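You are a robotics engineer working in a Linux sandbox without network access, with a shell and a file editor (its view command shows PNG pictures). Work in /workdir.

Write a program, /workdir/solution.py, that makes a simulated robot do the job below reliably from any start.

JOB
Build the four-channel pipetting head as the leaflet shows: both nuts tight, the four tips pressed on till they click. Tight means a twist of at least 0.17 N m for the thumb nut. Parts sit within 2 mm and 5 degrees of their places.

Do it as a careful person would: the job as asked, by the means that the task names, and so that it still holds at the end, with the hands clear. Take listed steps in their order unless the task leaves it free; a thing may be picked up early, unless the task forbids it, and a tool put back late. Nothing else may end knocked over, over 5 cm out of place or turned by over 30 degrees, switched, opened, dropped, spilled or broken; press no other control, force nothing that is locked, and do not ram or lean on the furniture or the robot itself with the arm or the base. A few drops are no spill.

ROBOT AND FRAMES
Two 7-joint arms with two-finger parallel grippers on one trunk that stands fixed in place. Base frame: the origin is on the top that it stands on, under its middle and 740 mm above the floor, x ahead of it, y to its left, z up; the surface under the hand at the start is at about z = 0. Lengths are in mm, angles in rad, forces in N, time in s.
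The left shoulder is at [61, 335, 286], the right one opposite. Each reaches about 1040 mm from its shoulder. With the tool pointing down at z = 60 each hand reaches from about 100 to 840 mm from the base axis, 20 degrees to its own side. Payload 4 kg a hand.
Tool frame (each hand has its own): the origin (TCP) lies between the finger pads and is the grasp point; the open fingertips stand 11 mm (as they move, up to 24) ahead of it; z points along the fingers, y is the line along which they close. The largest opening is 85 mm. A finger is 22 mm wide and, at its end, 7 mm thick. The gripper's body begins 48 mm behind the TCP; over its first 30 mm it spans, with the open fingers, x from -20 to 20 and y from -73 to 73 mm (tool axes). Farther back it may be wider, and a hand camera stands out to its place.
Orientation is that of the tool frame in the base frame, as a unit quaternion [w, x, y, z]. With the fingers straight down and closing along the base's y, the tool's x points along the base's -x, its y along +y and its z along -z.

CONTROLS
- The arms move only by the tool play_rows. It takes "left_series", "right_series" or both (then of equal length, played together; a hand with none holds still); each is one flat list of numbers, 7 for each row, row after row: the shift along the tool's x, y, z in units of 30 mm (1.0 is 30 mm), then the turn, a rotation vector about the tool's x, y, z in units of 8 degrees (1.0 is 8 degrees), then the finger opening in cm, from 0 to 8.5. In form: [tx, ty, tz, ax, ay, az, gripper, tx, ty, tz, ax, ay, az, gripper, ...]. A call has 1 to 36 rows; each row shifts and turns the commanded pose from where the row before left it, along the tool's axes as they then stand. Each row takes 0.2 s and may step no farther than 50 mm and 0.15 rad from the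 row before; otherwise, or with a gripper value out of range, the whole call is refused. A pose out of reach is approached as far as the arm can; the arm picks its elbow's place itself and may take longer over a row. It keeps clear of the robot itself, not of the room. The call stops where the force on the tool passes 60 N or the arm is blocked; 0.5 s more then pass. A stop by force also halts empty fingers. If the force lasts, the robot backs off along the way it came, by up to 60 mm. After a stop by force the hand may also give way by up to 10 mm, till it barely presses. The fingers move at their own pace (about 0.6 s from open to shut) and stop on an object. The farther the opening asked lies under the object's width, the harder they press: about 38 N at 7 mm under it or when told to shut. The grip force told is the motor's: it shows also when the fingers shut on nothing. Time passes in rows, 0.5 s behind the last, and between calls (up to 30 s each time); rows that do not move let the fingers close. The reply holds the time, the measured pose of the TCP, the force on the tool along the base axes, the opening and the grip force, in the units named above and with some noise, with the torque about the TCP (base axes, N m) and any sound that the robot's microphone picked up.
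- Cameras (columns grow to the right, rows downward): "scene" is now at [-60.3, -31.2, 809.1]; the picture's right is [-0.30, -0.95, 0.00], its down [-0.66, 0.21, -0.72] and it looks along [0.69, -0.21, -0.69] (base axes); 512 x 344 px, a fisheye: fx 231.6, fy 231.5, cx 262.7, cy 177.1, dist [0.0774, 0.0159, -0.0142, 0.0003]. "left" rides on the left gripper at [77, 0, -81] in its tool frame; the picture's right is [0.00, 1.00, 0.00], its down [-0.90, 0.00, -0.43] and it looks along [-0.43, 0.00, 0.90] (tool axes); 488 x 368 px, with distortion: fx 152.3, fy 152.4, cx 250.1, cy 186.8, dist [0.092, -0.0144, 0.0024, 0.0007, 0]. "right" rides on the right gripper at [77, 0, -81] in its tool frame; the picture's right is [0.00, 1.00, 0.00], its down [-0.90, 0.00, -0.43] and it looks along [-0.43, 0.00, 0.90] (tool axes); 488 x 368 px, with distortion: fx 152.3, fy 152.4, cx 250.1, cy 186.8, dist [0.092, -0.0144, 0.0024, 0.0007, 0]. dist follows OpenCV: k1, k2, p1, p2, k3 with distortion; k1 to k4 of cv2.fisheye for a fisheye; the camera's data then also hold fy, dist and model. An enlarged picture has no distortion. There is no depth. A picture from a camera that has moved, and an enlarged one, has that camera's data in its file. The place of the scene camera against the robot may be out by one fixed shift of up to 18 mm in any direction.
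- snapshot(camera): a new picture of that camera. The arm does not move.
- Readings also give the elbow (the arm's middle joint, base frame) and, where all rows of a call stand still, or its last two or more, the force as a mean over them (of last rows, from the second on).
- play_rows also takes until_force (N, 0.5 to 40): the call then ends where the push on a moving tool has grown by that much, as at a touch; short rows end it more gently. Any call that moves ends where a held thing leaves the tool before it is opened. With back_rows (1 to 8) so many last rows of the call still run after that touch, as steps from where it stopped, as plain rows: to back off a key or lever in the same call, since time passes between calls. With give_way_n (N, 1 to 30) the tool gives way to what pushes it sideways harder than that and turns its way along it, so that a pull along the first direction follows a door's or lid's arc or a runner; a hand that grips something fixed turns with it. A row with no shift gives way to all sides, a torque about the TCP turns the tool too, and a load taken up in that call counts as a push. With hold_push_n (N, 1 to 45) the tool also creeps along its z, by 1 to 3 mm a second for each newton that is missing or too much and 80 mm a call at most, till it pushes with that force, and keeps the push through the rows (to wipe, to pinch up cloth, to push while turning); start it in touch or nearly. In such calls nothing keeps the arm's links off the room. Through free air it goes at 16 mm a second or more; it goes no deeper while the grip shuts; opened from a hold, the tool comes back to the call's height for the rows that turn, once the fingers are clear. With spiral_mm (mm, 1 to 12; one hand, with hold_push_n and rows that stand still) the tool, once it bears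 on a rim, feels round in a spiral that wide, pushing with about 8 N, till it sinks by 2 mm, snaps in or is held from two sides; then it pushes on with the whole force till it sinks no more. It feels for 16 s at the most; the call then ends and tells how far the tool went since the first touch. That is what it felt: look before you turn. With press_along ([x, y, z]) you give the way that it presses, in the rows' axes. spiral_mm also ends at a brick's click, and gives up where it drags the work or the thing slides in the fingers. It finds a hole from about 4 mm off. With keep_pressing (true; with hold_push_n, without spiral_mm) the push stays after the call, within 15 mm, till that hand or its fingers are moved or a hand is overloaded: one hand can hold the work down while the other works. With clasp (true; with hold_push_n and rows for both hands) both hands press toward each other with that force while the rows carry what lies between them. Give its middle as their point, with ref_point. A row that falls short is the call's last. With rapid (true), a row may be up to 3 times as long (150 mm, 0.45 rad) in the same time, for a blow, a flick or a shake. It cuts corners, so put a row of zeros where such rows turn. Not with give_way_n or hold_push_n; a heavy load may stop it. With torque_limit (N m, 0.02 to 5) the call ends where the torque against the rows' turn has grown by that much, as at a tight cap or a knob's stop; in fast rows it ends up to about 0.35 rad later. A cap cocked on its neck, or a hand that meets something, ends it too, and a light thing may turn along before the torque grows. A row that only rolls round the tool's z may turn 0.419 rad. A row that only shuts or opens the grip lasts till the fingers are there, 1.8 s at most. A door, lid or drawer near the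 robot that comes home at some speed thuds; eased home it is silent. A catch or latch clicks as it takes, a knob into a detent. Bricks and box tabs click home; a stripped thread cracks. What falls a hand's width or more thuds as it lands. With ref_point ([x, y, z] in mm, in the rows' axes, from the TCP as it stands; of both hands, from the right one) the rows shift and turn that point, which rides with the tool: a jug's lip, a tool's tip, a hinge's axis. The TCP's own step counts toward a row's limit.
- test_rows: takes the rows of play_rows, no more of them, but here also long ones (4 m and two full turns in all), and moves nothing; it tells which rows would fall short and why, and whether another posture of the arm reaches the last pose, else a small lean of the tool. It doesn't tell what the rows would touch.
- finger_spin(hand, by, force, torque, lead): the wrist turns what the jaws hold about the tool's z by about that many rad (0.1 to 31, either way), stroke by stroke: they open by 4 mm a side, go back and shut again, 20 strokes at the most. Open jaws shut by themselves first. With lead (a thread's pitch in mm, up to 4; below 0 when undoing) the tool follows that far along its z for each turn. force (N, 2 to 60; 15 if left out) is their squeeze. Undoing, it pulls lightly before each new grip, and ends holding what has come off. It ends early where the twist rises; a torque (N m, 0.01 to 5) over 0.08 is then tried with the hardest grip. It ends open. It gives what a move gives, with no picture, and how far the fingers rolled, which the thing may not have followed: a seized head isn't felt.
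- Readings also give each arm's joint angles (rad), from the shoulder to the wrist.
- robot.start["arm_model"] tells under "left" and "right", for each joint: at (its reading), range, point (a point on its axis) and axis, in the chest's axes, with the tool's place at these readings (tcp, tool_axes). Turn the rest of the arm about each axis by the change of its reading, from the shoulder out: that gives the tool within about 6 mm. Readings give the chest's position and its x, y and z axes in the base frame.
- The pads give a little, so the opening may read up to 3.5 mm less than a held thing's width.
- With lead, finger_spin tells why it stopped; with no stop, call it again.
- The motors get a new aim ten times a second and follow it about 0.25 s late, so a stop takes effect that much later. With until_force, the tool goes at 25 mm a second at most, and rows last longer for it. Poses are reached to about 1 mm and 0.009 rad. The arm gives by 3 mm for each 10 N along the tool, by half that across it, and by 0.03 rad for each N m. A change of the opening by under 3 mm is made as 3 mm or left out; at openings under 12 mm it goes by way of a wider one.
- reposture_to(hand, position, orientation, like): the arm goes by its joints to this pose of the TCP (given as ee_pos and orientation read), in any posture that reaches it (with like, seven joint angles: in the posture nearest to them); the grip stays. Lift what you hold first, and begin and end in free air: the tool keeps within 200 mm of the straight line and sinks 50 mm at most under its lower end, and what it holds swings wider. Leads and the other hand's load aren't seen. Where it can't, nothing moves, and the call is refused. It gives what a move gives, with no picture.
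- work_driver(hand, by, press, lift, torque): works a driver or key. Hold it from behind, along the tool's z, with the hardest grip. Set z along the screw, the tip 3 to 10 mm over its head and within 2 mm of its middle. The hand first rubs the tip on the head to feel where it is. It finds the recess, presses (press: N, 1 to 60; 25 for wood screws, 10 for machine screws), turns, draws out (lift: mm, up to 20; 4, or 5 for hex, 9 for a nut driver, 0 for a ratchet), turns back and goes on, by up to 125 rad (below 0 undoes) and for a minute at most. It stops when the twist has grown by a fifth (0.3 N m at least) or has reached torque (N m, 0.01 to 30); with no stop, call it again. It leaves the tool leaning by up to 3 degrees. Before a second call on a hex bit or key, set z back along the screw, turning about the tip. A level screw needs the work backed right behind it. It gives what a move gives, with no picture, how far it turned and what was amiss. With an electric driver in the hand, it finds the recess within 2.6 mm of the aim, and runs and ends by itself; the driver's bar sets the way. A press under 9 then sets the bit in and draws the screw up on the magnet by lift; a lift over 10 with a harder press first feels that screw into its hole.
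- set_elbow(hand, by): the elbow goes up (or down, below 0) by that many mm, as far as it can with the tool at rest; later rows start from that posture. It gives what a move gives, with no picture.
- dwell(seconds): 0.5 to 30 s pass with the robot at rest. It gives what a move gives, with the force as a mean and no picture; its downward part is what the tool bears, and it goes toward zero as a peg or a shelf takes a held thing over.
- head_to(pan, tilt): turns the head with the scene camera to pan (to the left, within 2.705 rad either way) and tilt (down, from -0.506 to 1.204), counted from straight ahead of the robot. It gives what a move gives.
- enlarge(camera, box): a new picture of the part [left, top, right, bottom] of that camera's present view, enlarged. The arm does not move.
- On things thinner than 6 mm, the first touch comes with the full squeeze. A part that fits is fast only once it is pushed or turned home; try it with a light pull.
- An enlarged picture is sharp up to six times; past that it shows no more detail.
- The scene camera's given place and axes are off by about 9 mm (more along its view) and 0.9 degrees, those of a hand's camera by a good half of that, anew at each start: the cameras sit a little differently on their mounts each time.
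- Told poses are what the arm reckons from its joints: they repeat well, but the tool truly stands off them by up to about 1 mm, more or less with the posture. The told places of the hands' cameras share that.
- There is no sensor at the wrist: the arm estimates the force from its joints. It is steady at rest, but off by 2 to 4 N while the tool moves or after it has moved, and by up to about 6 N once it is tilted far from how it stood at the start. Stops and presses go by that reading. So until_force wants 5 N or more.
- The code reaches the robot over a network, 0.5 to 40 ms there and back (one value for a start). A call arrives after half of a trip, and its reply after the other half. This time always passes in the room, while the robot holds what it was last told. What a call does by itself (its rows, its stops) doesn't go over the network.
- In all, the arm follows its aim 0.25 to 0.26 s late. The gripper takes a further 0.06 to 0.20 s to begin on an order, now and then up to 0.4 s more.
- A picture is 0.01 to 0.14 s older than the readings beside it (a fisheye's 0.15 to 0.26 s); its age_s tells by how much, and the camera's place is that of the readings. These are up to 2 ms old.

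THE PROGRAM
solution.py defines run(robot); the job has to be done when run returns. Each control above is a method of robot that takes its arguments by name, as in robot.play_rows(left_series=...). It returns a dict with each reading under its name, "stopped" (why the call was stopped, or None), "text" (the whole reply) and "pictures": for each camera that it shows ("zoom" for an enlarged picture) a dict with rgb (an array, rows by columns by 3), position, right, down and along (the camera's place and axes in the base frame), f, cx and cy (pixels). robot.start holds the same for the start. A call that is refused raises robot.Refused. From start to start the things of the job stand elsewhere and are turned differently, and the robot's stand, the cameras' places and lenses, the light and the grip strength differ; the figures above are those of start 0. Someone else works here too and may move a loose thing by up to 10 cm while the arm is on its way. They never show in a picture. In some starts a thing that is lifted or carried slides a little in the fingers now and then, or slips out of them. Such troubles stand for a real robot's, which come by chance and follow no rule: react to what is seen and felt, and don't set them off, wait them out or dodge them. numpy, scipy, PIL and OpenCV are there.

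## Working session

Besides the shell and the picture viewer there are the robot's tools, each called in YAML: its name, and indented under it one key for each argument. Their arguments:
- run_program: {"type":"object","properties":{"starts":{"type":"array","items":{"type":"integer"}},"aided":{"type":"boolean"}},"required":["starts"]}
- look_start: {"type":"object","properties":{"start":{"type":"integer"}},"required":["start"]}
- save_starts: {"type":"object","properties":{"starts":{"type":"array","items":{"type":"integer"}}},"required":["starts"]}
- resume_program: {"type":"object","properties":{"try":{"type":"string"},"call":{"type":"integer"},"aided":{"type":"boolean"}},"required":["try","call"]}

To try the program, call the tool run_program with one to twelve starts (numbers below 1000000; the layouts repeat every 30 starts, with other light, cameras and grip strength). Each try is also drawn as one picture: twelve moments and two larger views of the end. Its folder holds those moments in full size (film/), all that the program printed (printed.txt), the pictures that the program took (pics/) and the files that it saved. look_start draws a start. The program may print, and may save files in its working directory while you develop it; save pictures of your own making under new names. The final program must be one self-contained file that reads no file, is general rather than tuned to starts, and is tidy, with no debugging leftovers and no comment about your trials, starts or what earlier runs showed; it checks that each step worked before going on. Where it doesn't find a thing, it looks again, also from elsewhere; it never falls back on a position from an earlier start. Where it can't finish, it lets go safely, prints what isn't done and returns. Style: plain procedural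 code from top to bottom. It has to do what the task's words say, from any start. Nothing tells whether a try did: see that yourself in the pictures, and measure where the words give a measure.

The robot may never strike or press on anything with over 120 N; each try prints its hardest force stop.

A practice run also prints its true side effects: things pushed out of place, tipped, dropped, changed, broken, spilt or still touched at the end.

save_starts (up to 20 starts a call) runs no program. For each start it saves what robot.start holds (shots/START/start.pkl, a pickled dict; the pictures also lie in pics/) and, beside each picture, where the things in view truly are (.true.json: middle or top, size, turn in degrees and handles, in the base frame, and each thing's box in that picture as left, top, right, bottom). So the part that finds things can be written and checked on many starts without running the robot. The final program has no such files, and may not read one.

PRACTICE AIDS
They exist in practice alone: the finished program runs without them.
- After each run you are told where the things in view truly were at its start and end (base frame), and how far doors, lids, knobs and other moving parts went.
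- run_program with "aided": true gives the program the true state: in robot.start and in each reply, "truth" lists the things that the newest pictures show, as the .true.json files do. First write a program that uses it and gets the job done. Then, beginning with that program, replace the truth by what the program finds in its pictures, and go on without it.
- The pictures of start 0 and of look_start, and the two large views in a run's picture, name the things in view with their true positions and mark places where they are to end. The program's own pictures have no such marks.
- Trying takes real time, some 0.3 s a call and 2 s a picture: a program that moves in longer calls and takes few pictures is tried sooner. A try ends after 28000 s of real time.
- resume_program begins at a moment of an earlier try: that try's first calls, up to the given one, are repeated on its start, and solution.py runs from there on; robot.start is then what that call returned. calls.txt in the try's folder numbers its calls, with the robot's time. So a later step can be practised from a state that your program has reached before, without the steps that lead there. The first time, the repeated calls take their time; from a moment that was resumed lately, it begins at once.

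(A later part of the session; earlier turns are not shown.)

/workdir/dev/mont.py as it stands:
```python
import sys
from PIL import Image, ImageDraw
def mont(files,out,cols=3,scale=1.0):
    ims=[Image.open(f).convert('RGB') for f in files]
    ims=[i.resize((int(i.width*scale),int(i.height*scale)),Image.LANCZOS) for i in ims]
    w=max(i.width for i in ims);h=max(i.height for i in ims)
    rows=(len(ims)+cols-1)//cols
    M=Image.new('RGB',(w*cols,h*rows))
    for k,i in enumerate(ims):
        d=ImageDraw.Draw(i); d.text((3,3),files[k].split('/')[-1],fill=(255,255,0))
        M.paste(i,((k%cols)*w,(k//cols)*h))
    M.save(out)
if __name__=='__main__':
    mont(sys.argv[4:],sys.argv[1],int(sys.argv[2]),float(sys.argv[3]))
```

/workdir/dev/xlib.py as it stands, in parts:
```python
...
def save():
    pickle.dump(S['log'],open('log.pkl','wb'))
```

View /tmp/m1.jpg

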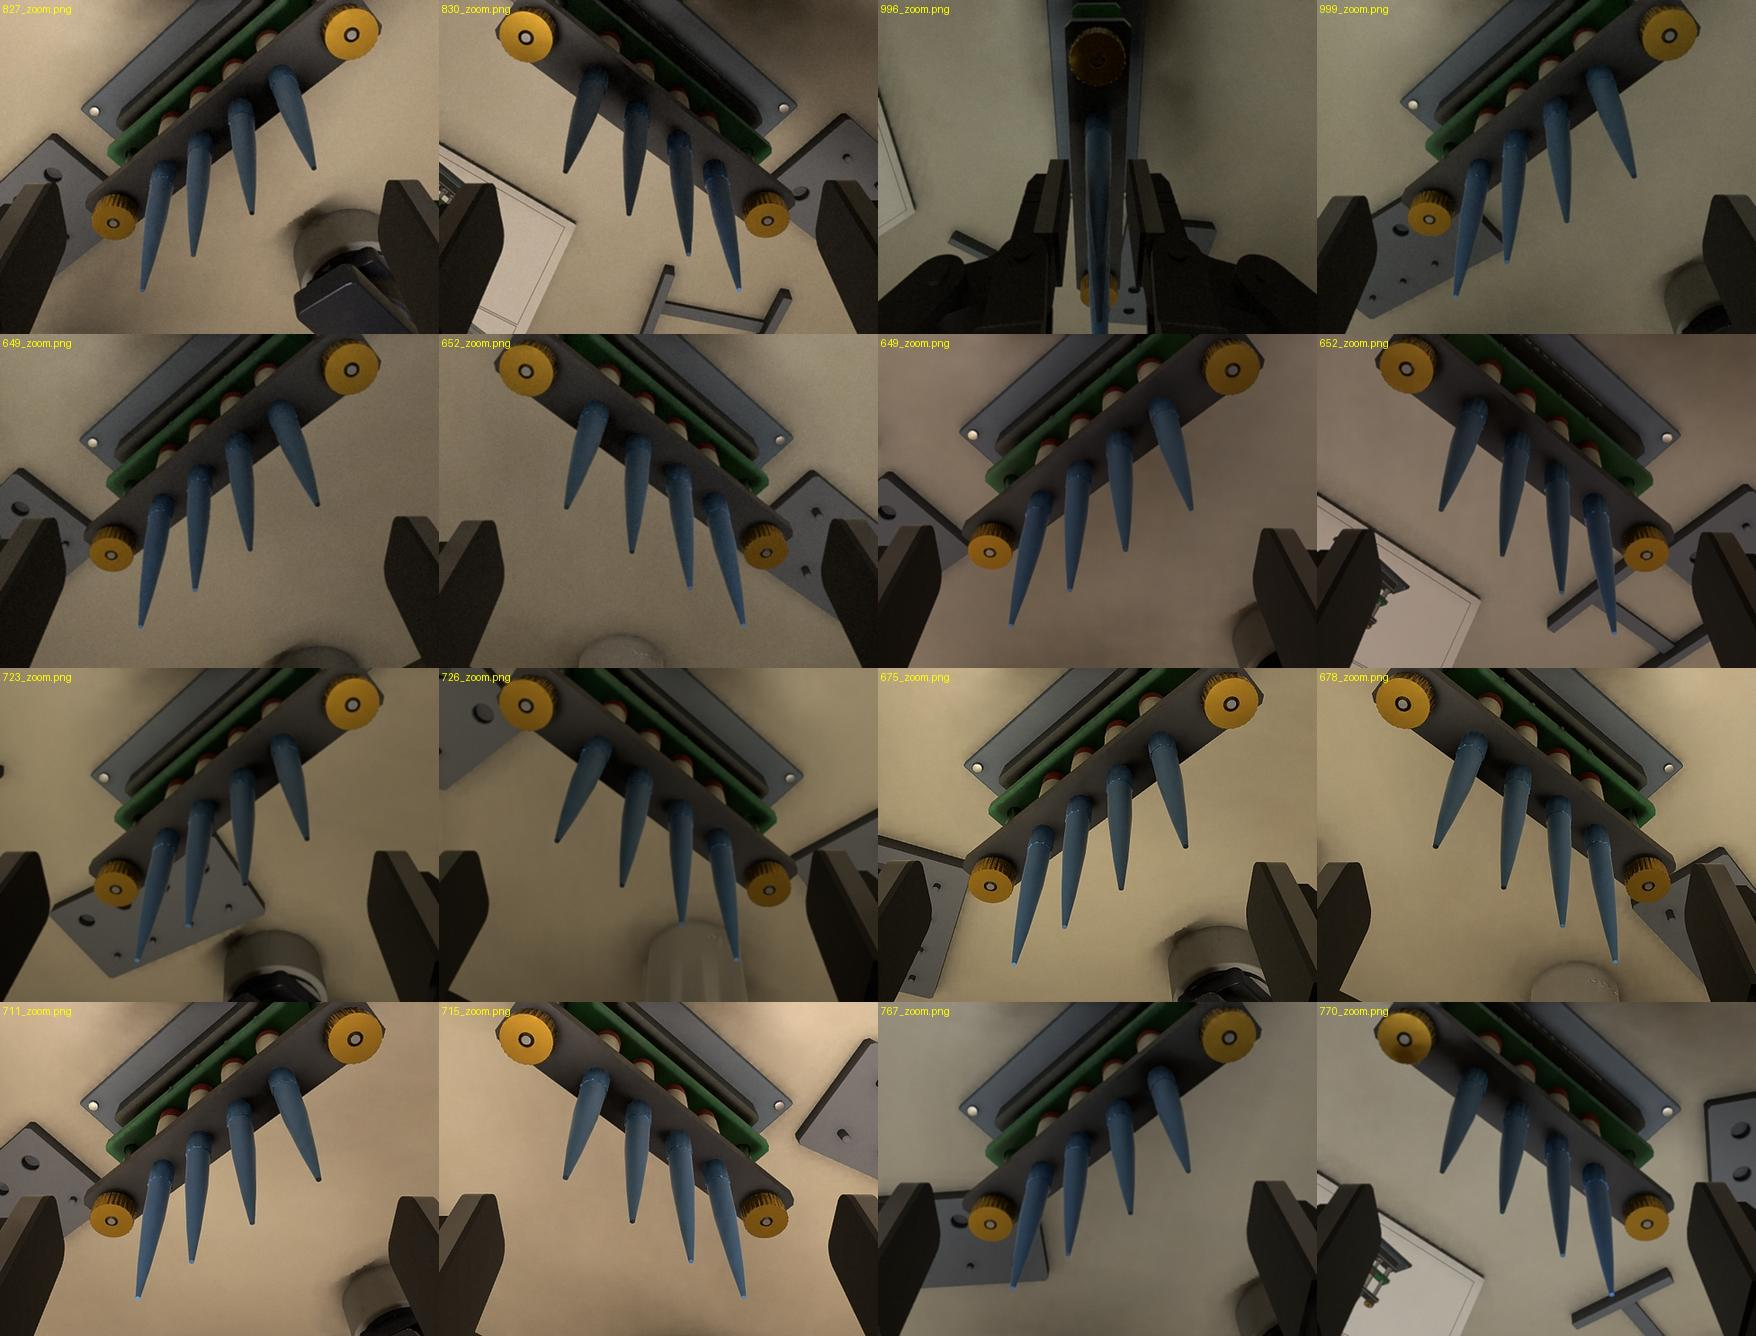

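View /workdir/runs/041_start270/film.png

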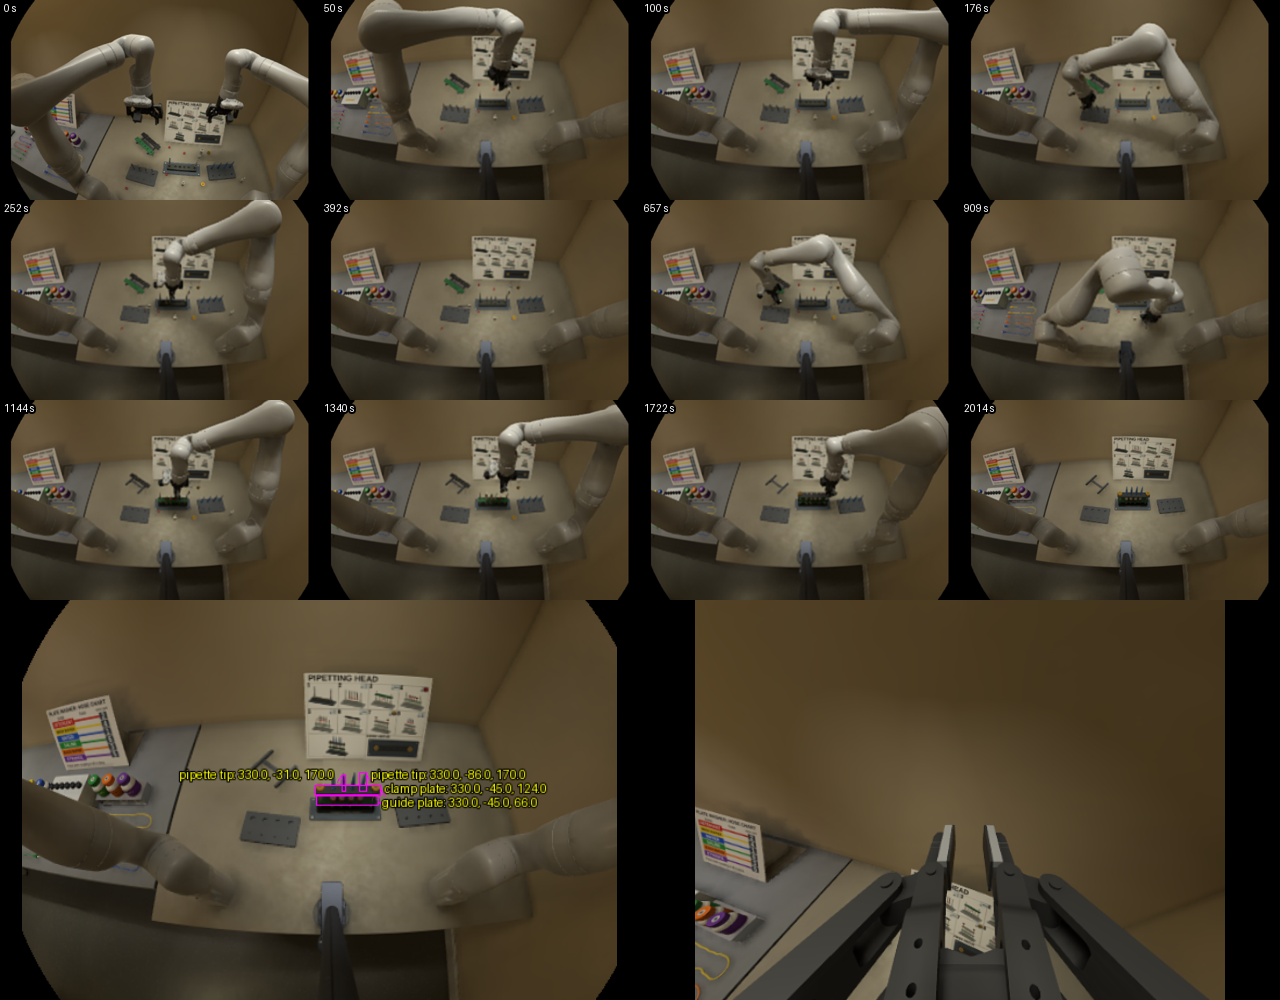

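```bash
cd /workdir; ls -d runs/037_* runs/040_* | tr '\n' ' '; echo; f=""; for d in runs/037_start* runs/040_start*; do p=$(ls $d/pics/*.png | sort -V | tail -1); cp $p /tmp/$(basename $d).png; f="$f /tmp/$(basename $d).png"; done; python3 dev/mont.py /tmp/m2.jpg 4 0.8 $f; f=""; for s in 295 270 272 273 277 284 291 298; do python3 -c "
from PIL import Image
Image.open('runs/041_start$s/film.png').crop((0,600,640,1000)).save('/tmp/end_$s.png')"; f="$f /tmp/end_$s.png"; done; python3 dev/mont.py /tmp/m3.jpg 3 0.85 $f; grep -n -i -E "truth|open\(|pickle|imwrite|\.save\(|trial|start [0-9]|debug|earlier" solution.py | head; wc -l solution.py; cmp solution.py runs/041_start298/solution.py && echo same
```

```text
runs/037_start190 runs/037_start197 runs/037_start200 runs/037_start201 runs/037_start203 runs/037_start204 runs/037_start212 runs/037_start224 runs/040_start234 runs/040_start241 runs/040_start246 runs/040_start252 runs/040_start256 runs/040_start257 runs/040_start259 runs/040_start265 
1962 solution.py
same
```

View /tmp/m2.jpg

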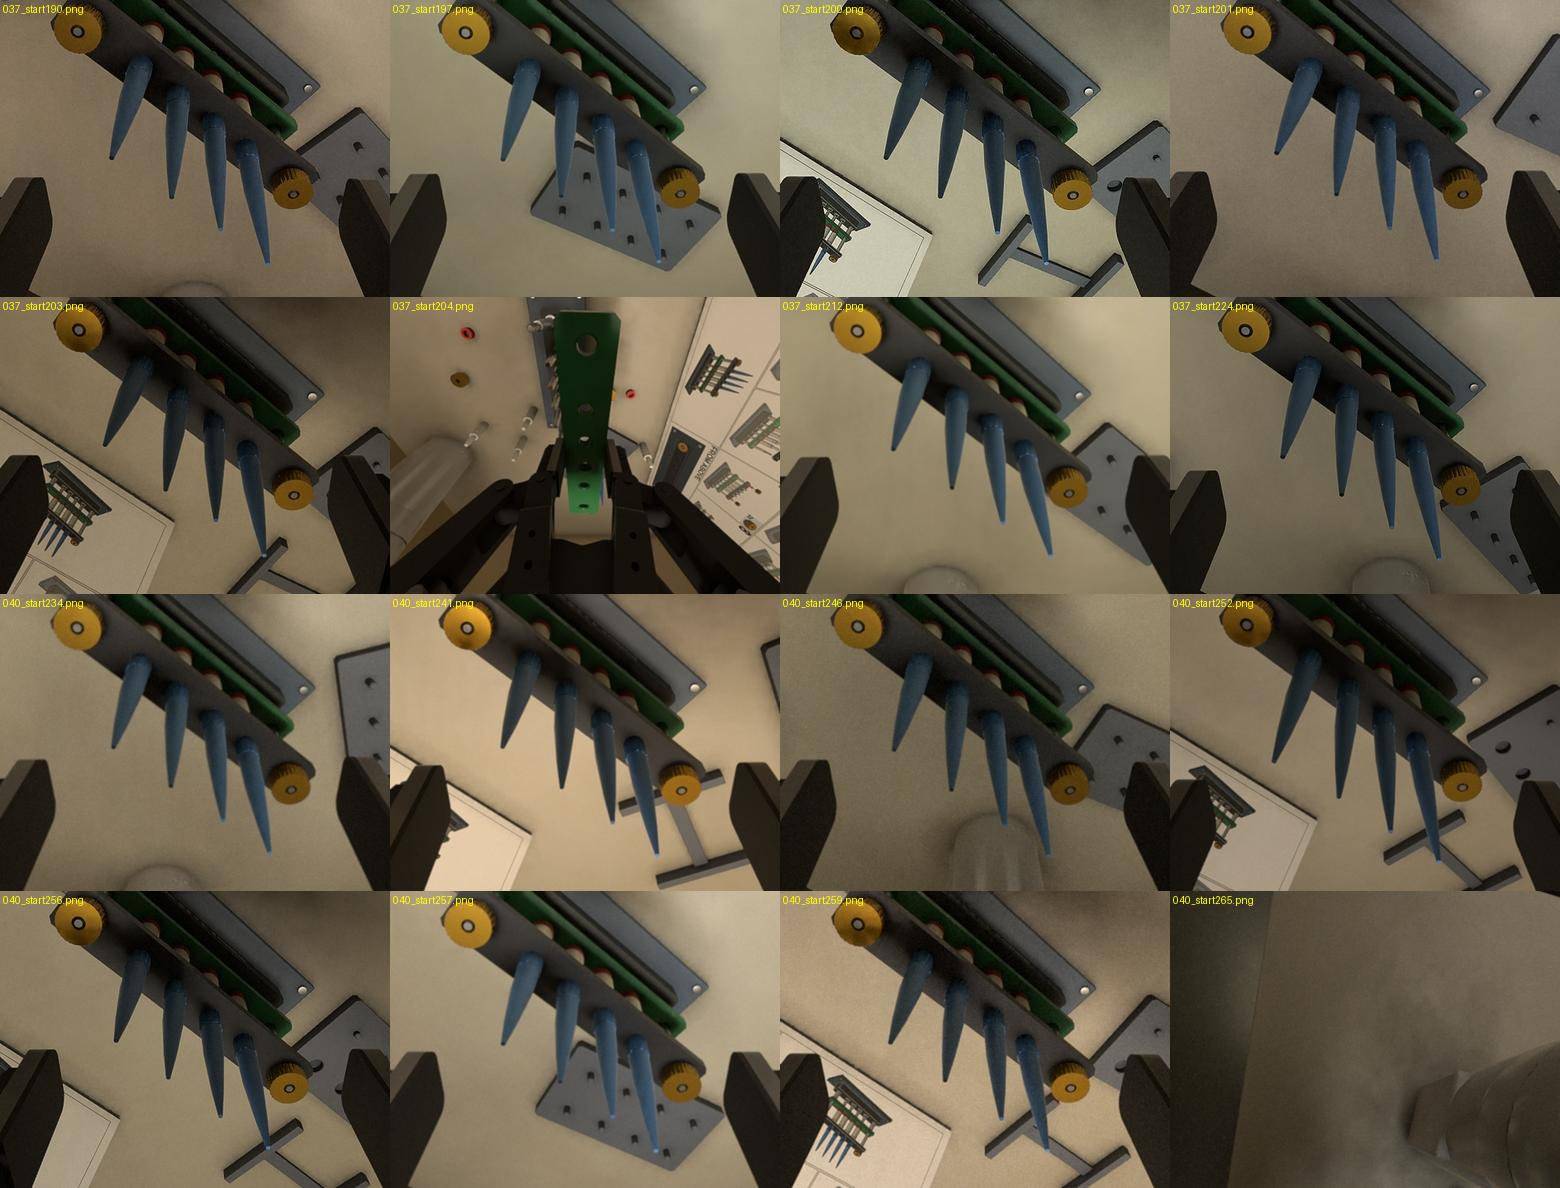

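View /tmp/m3.jpg

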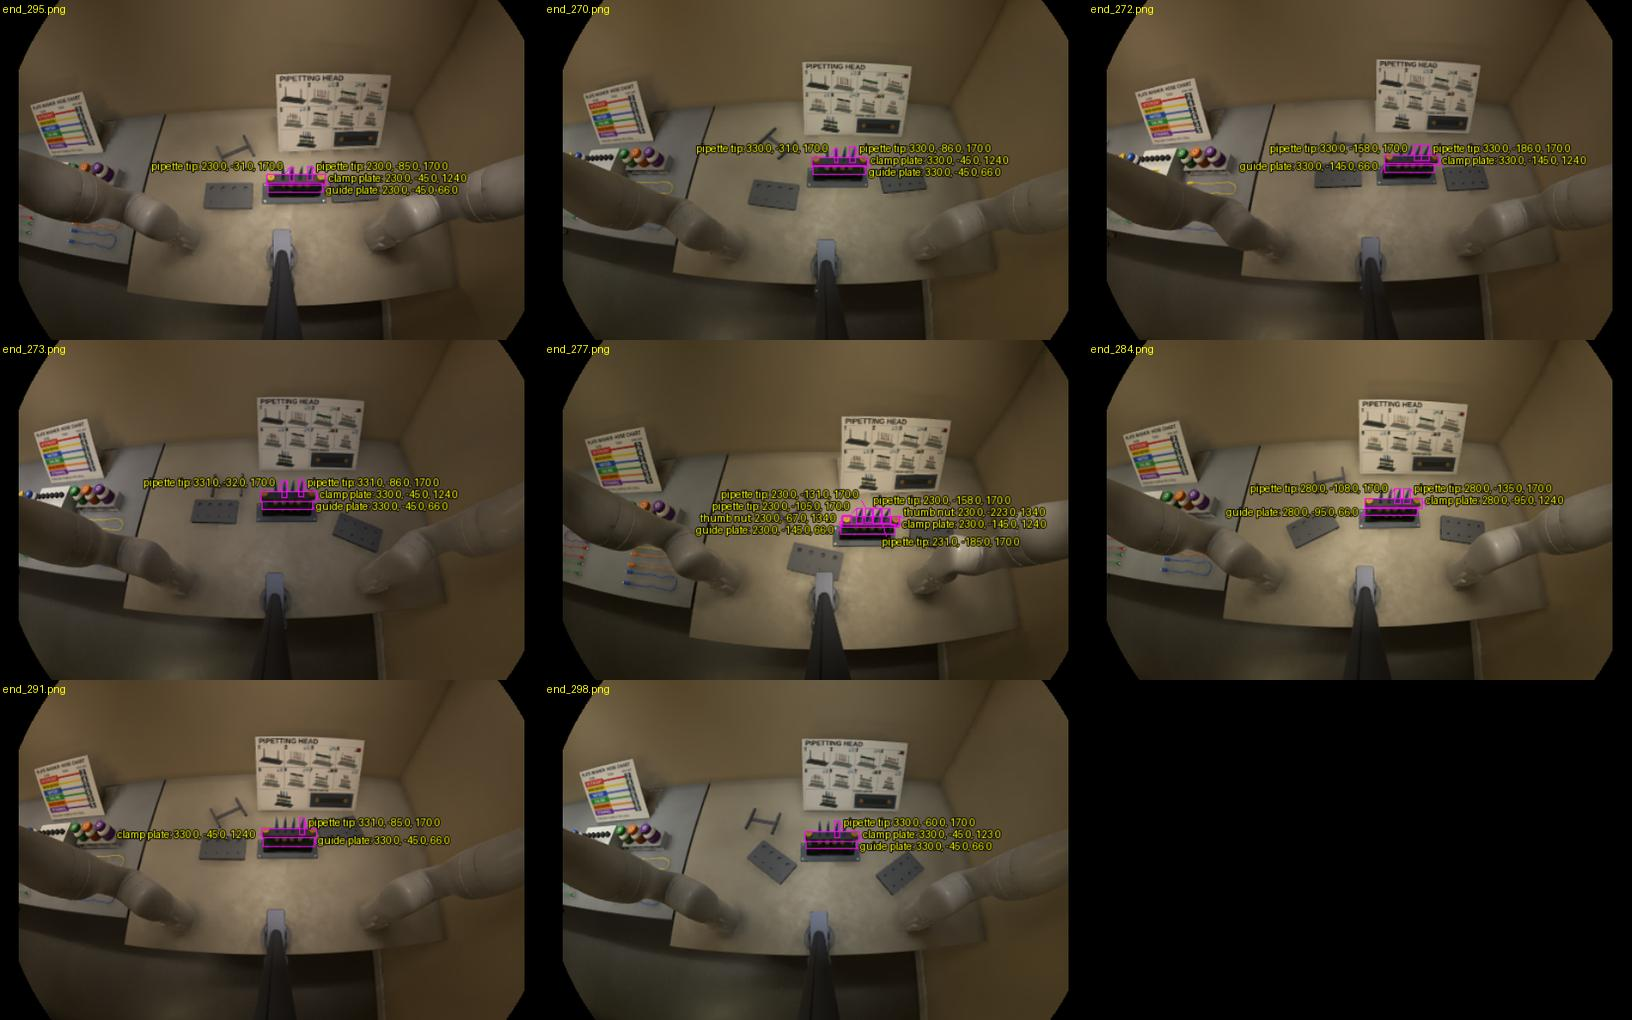

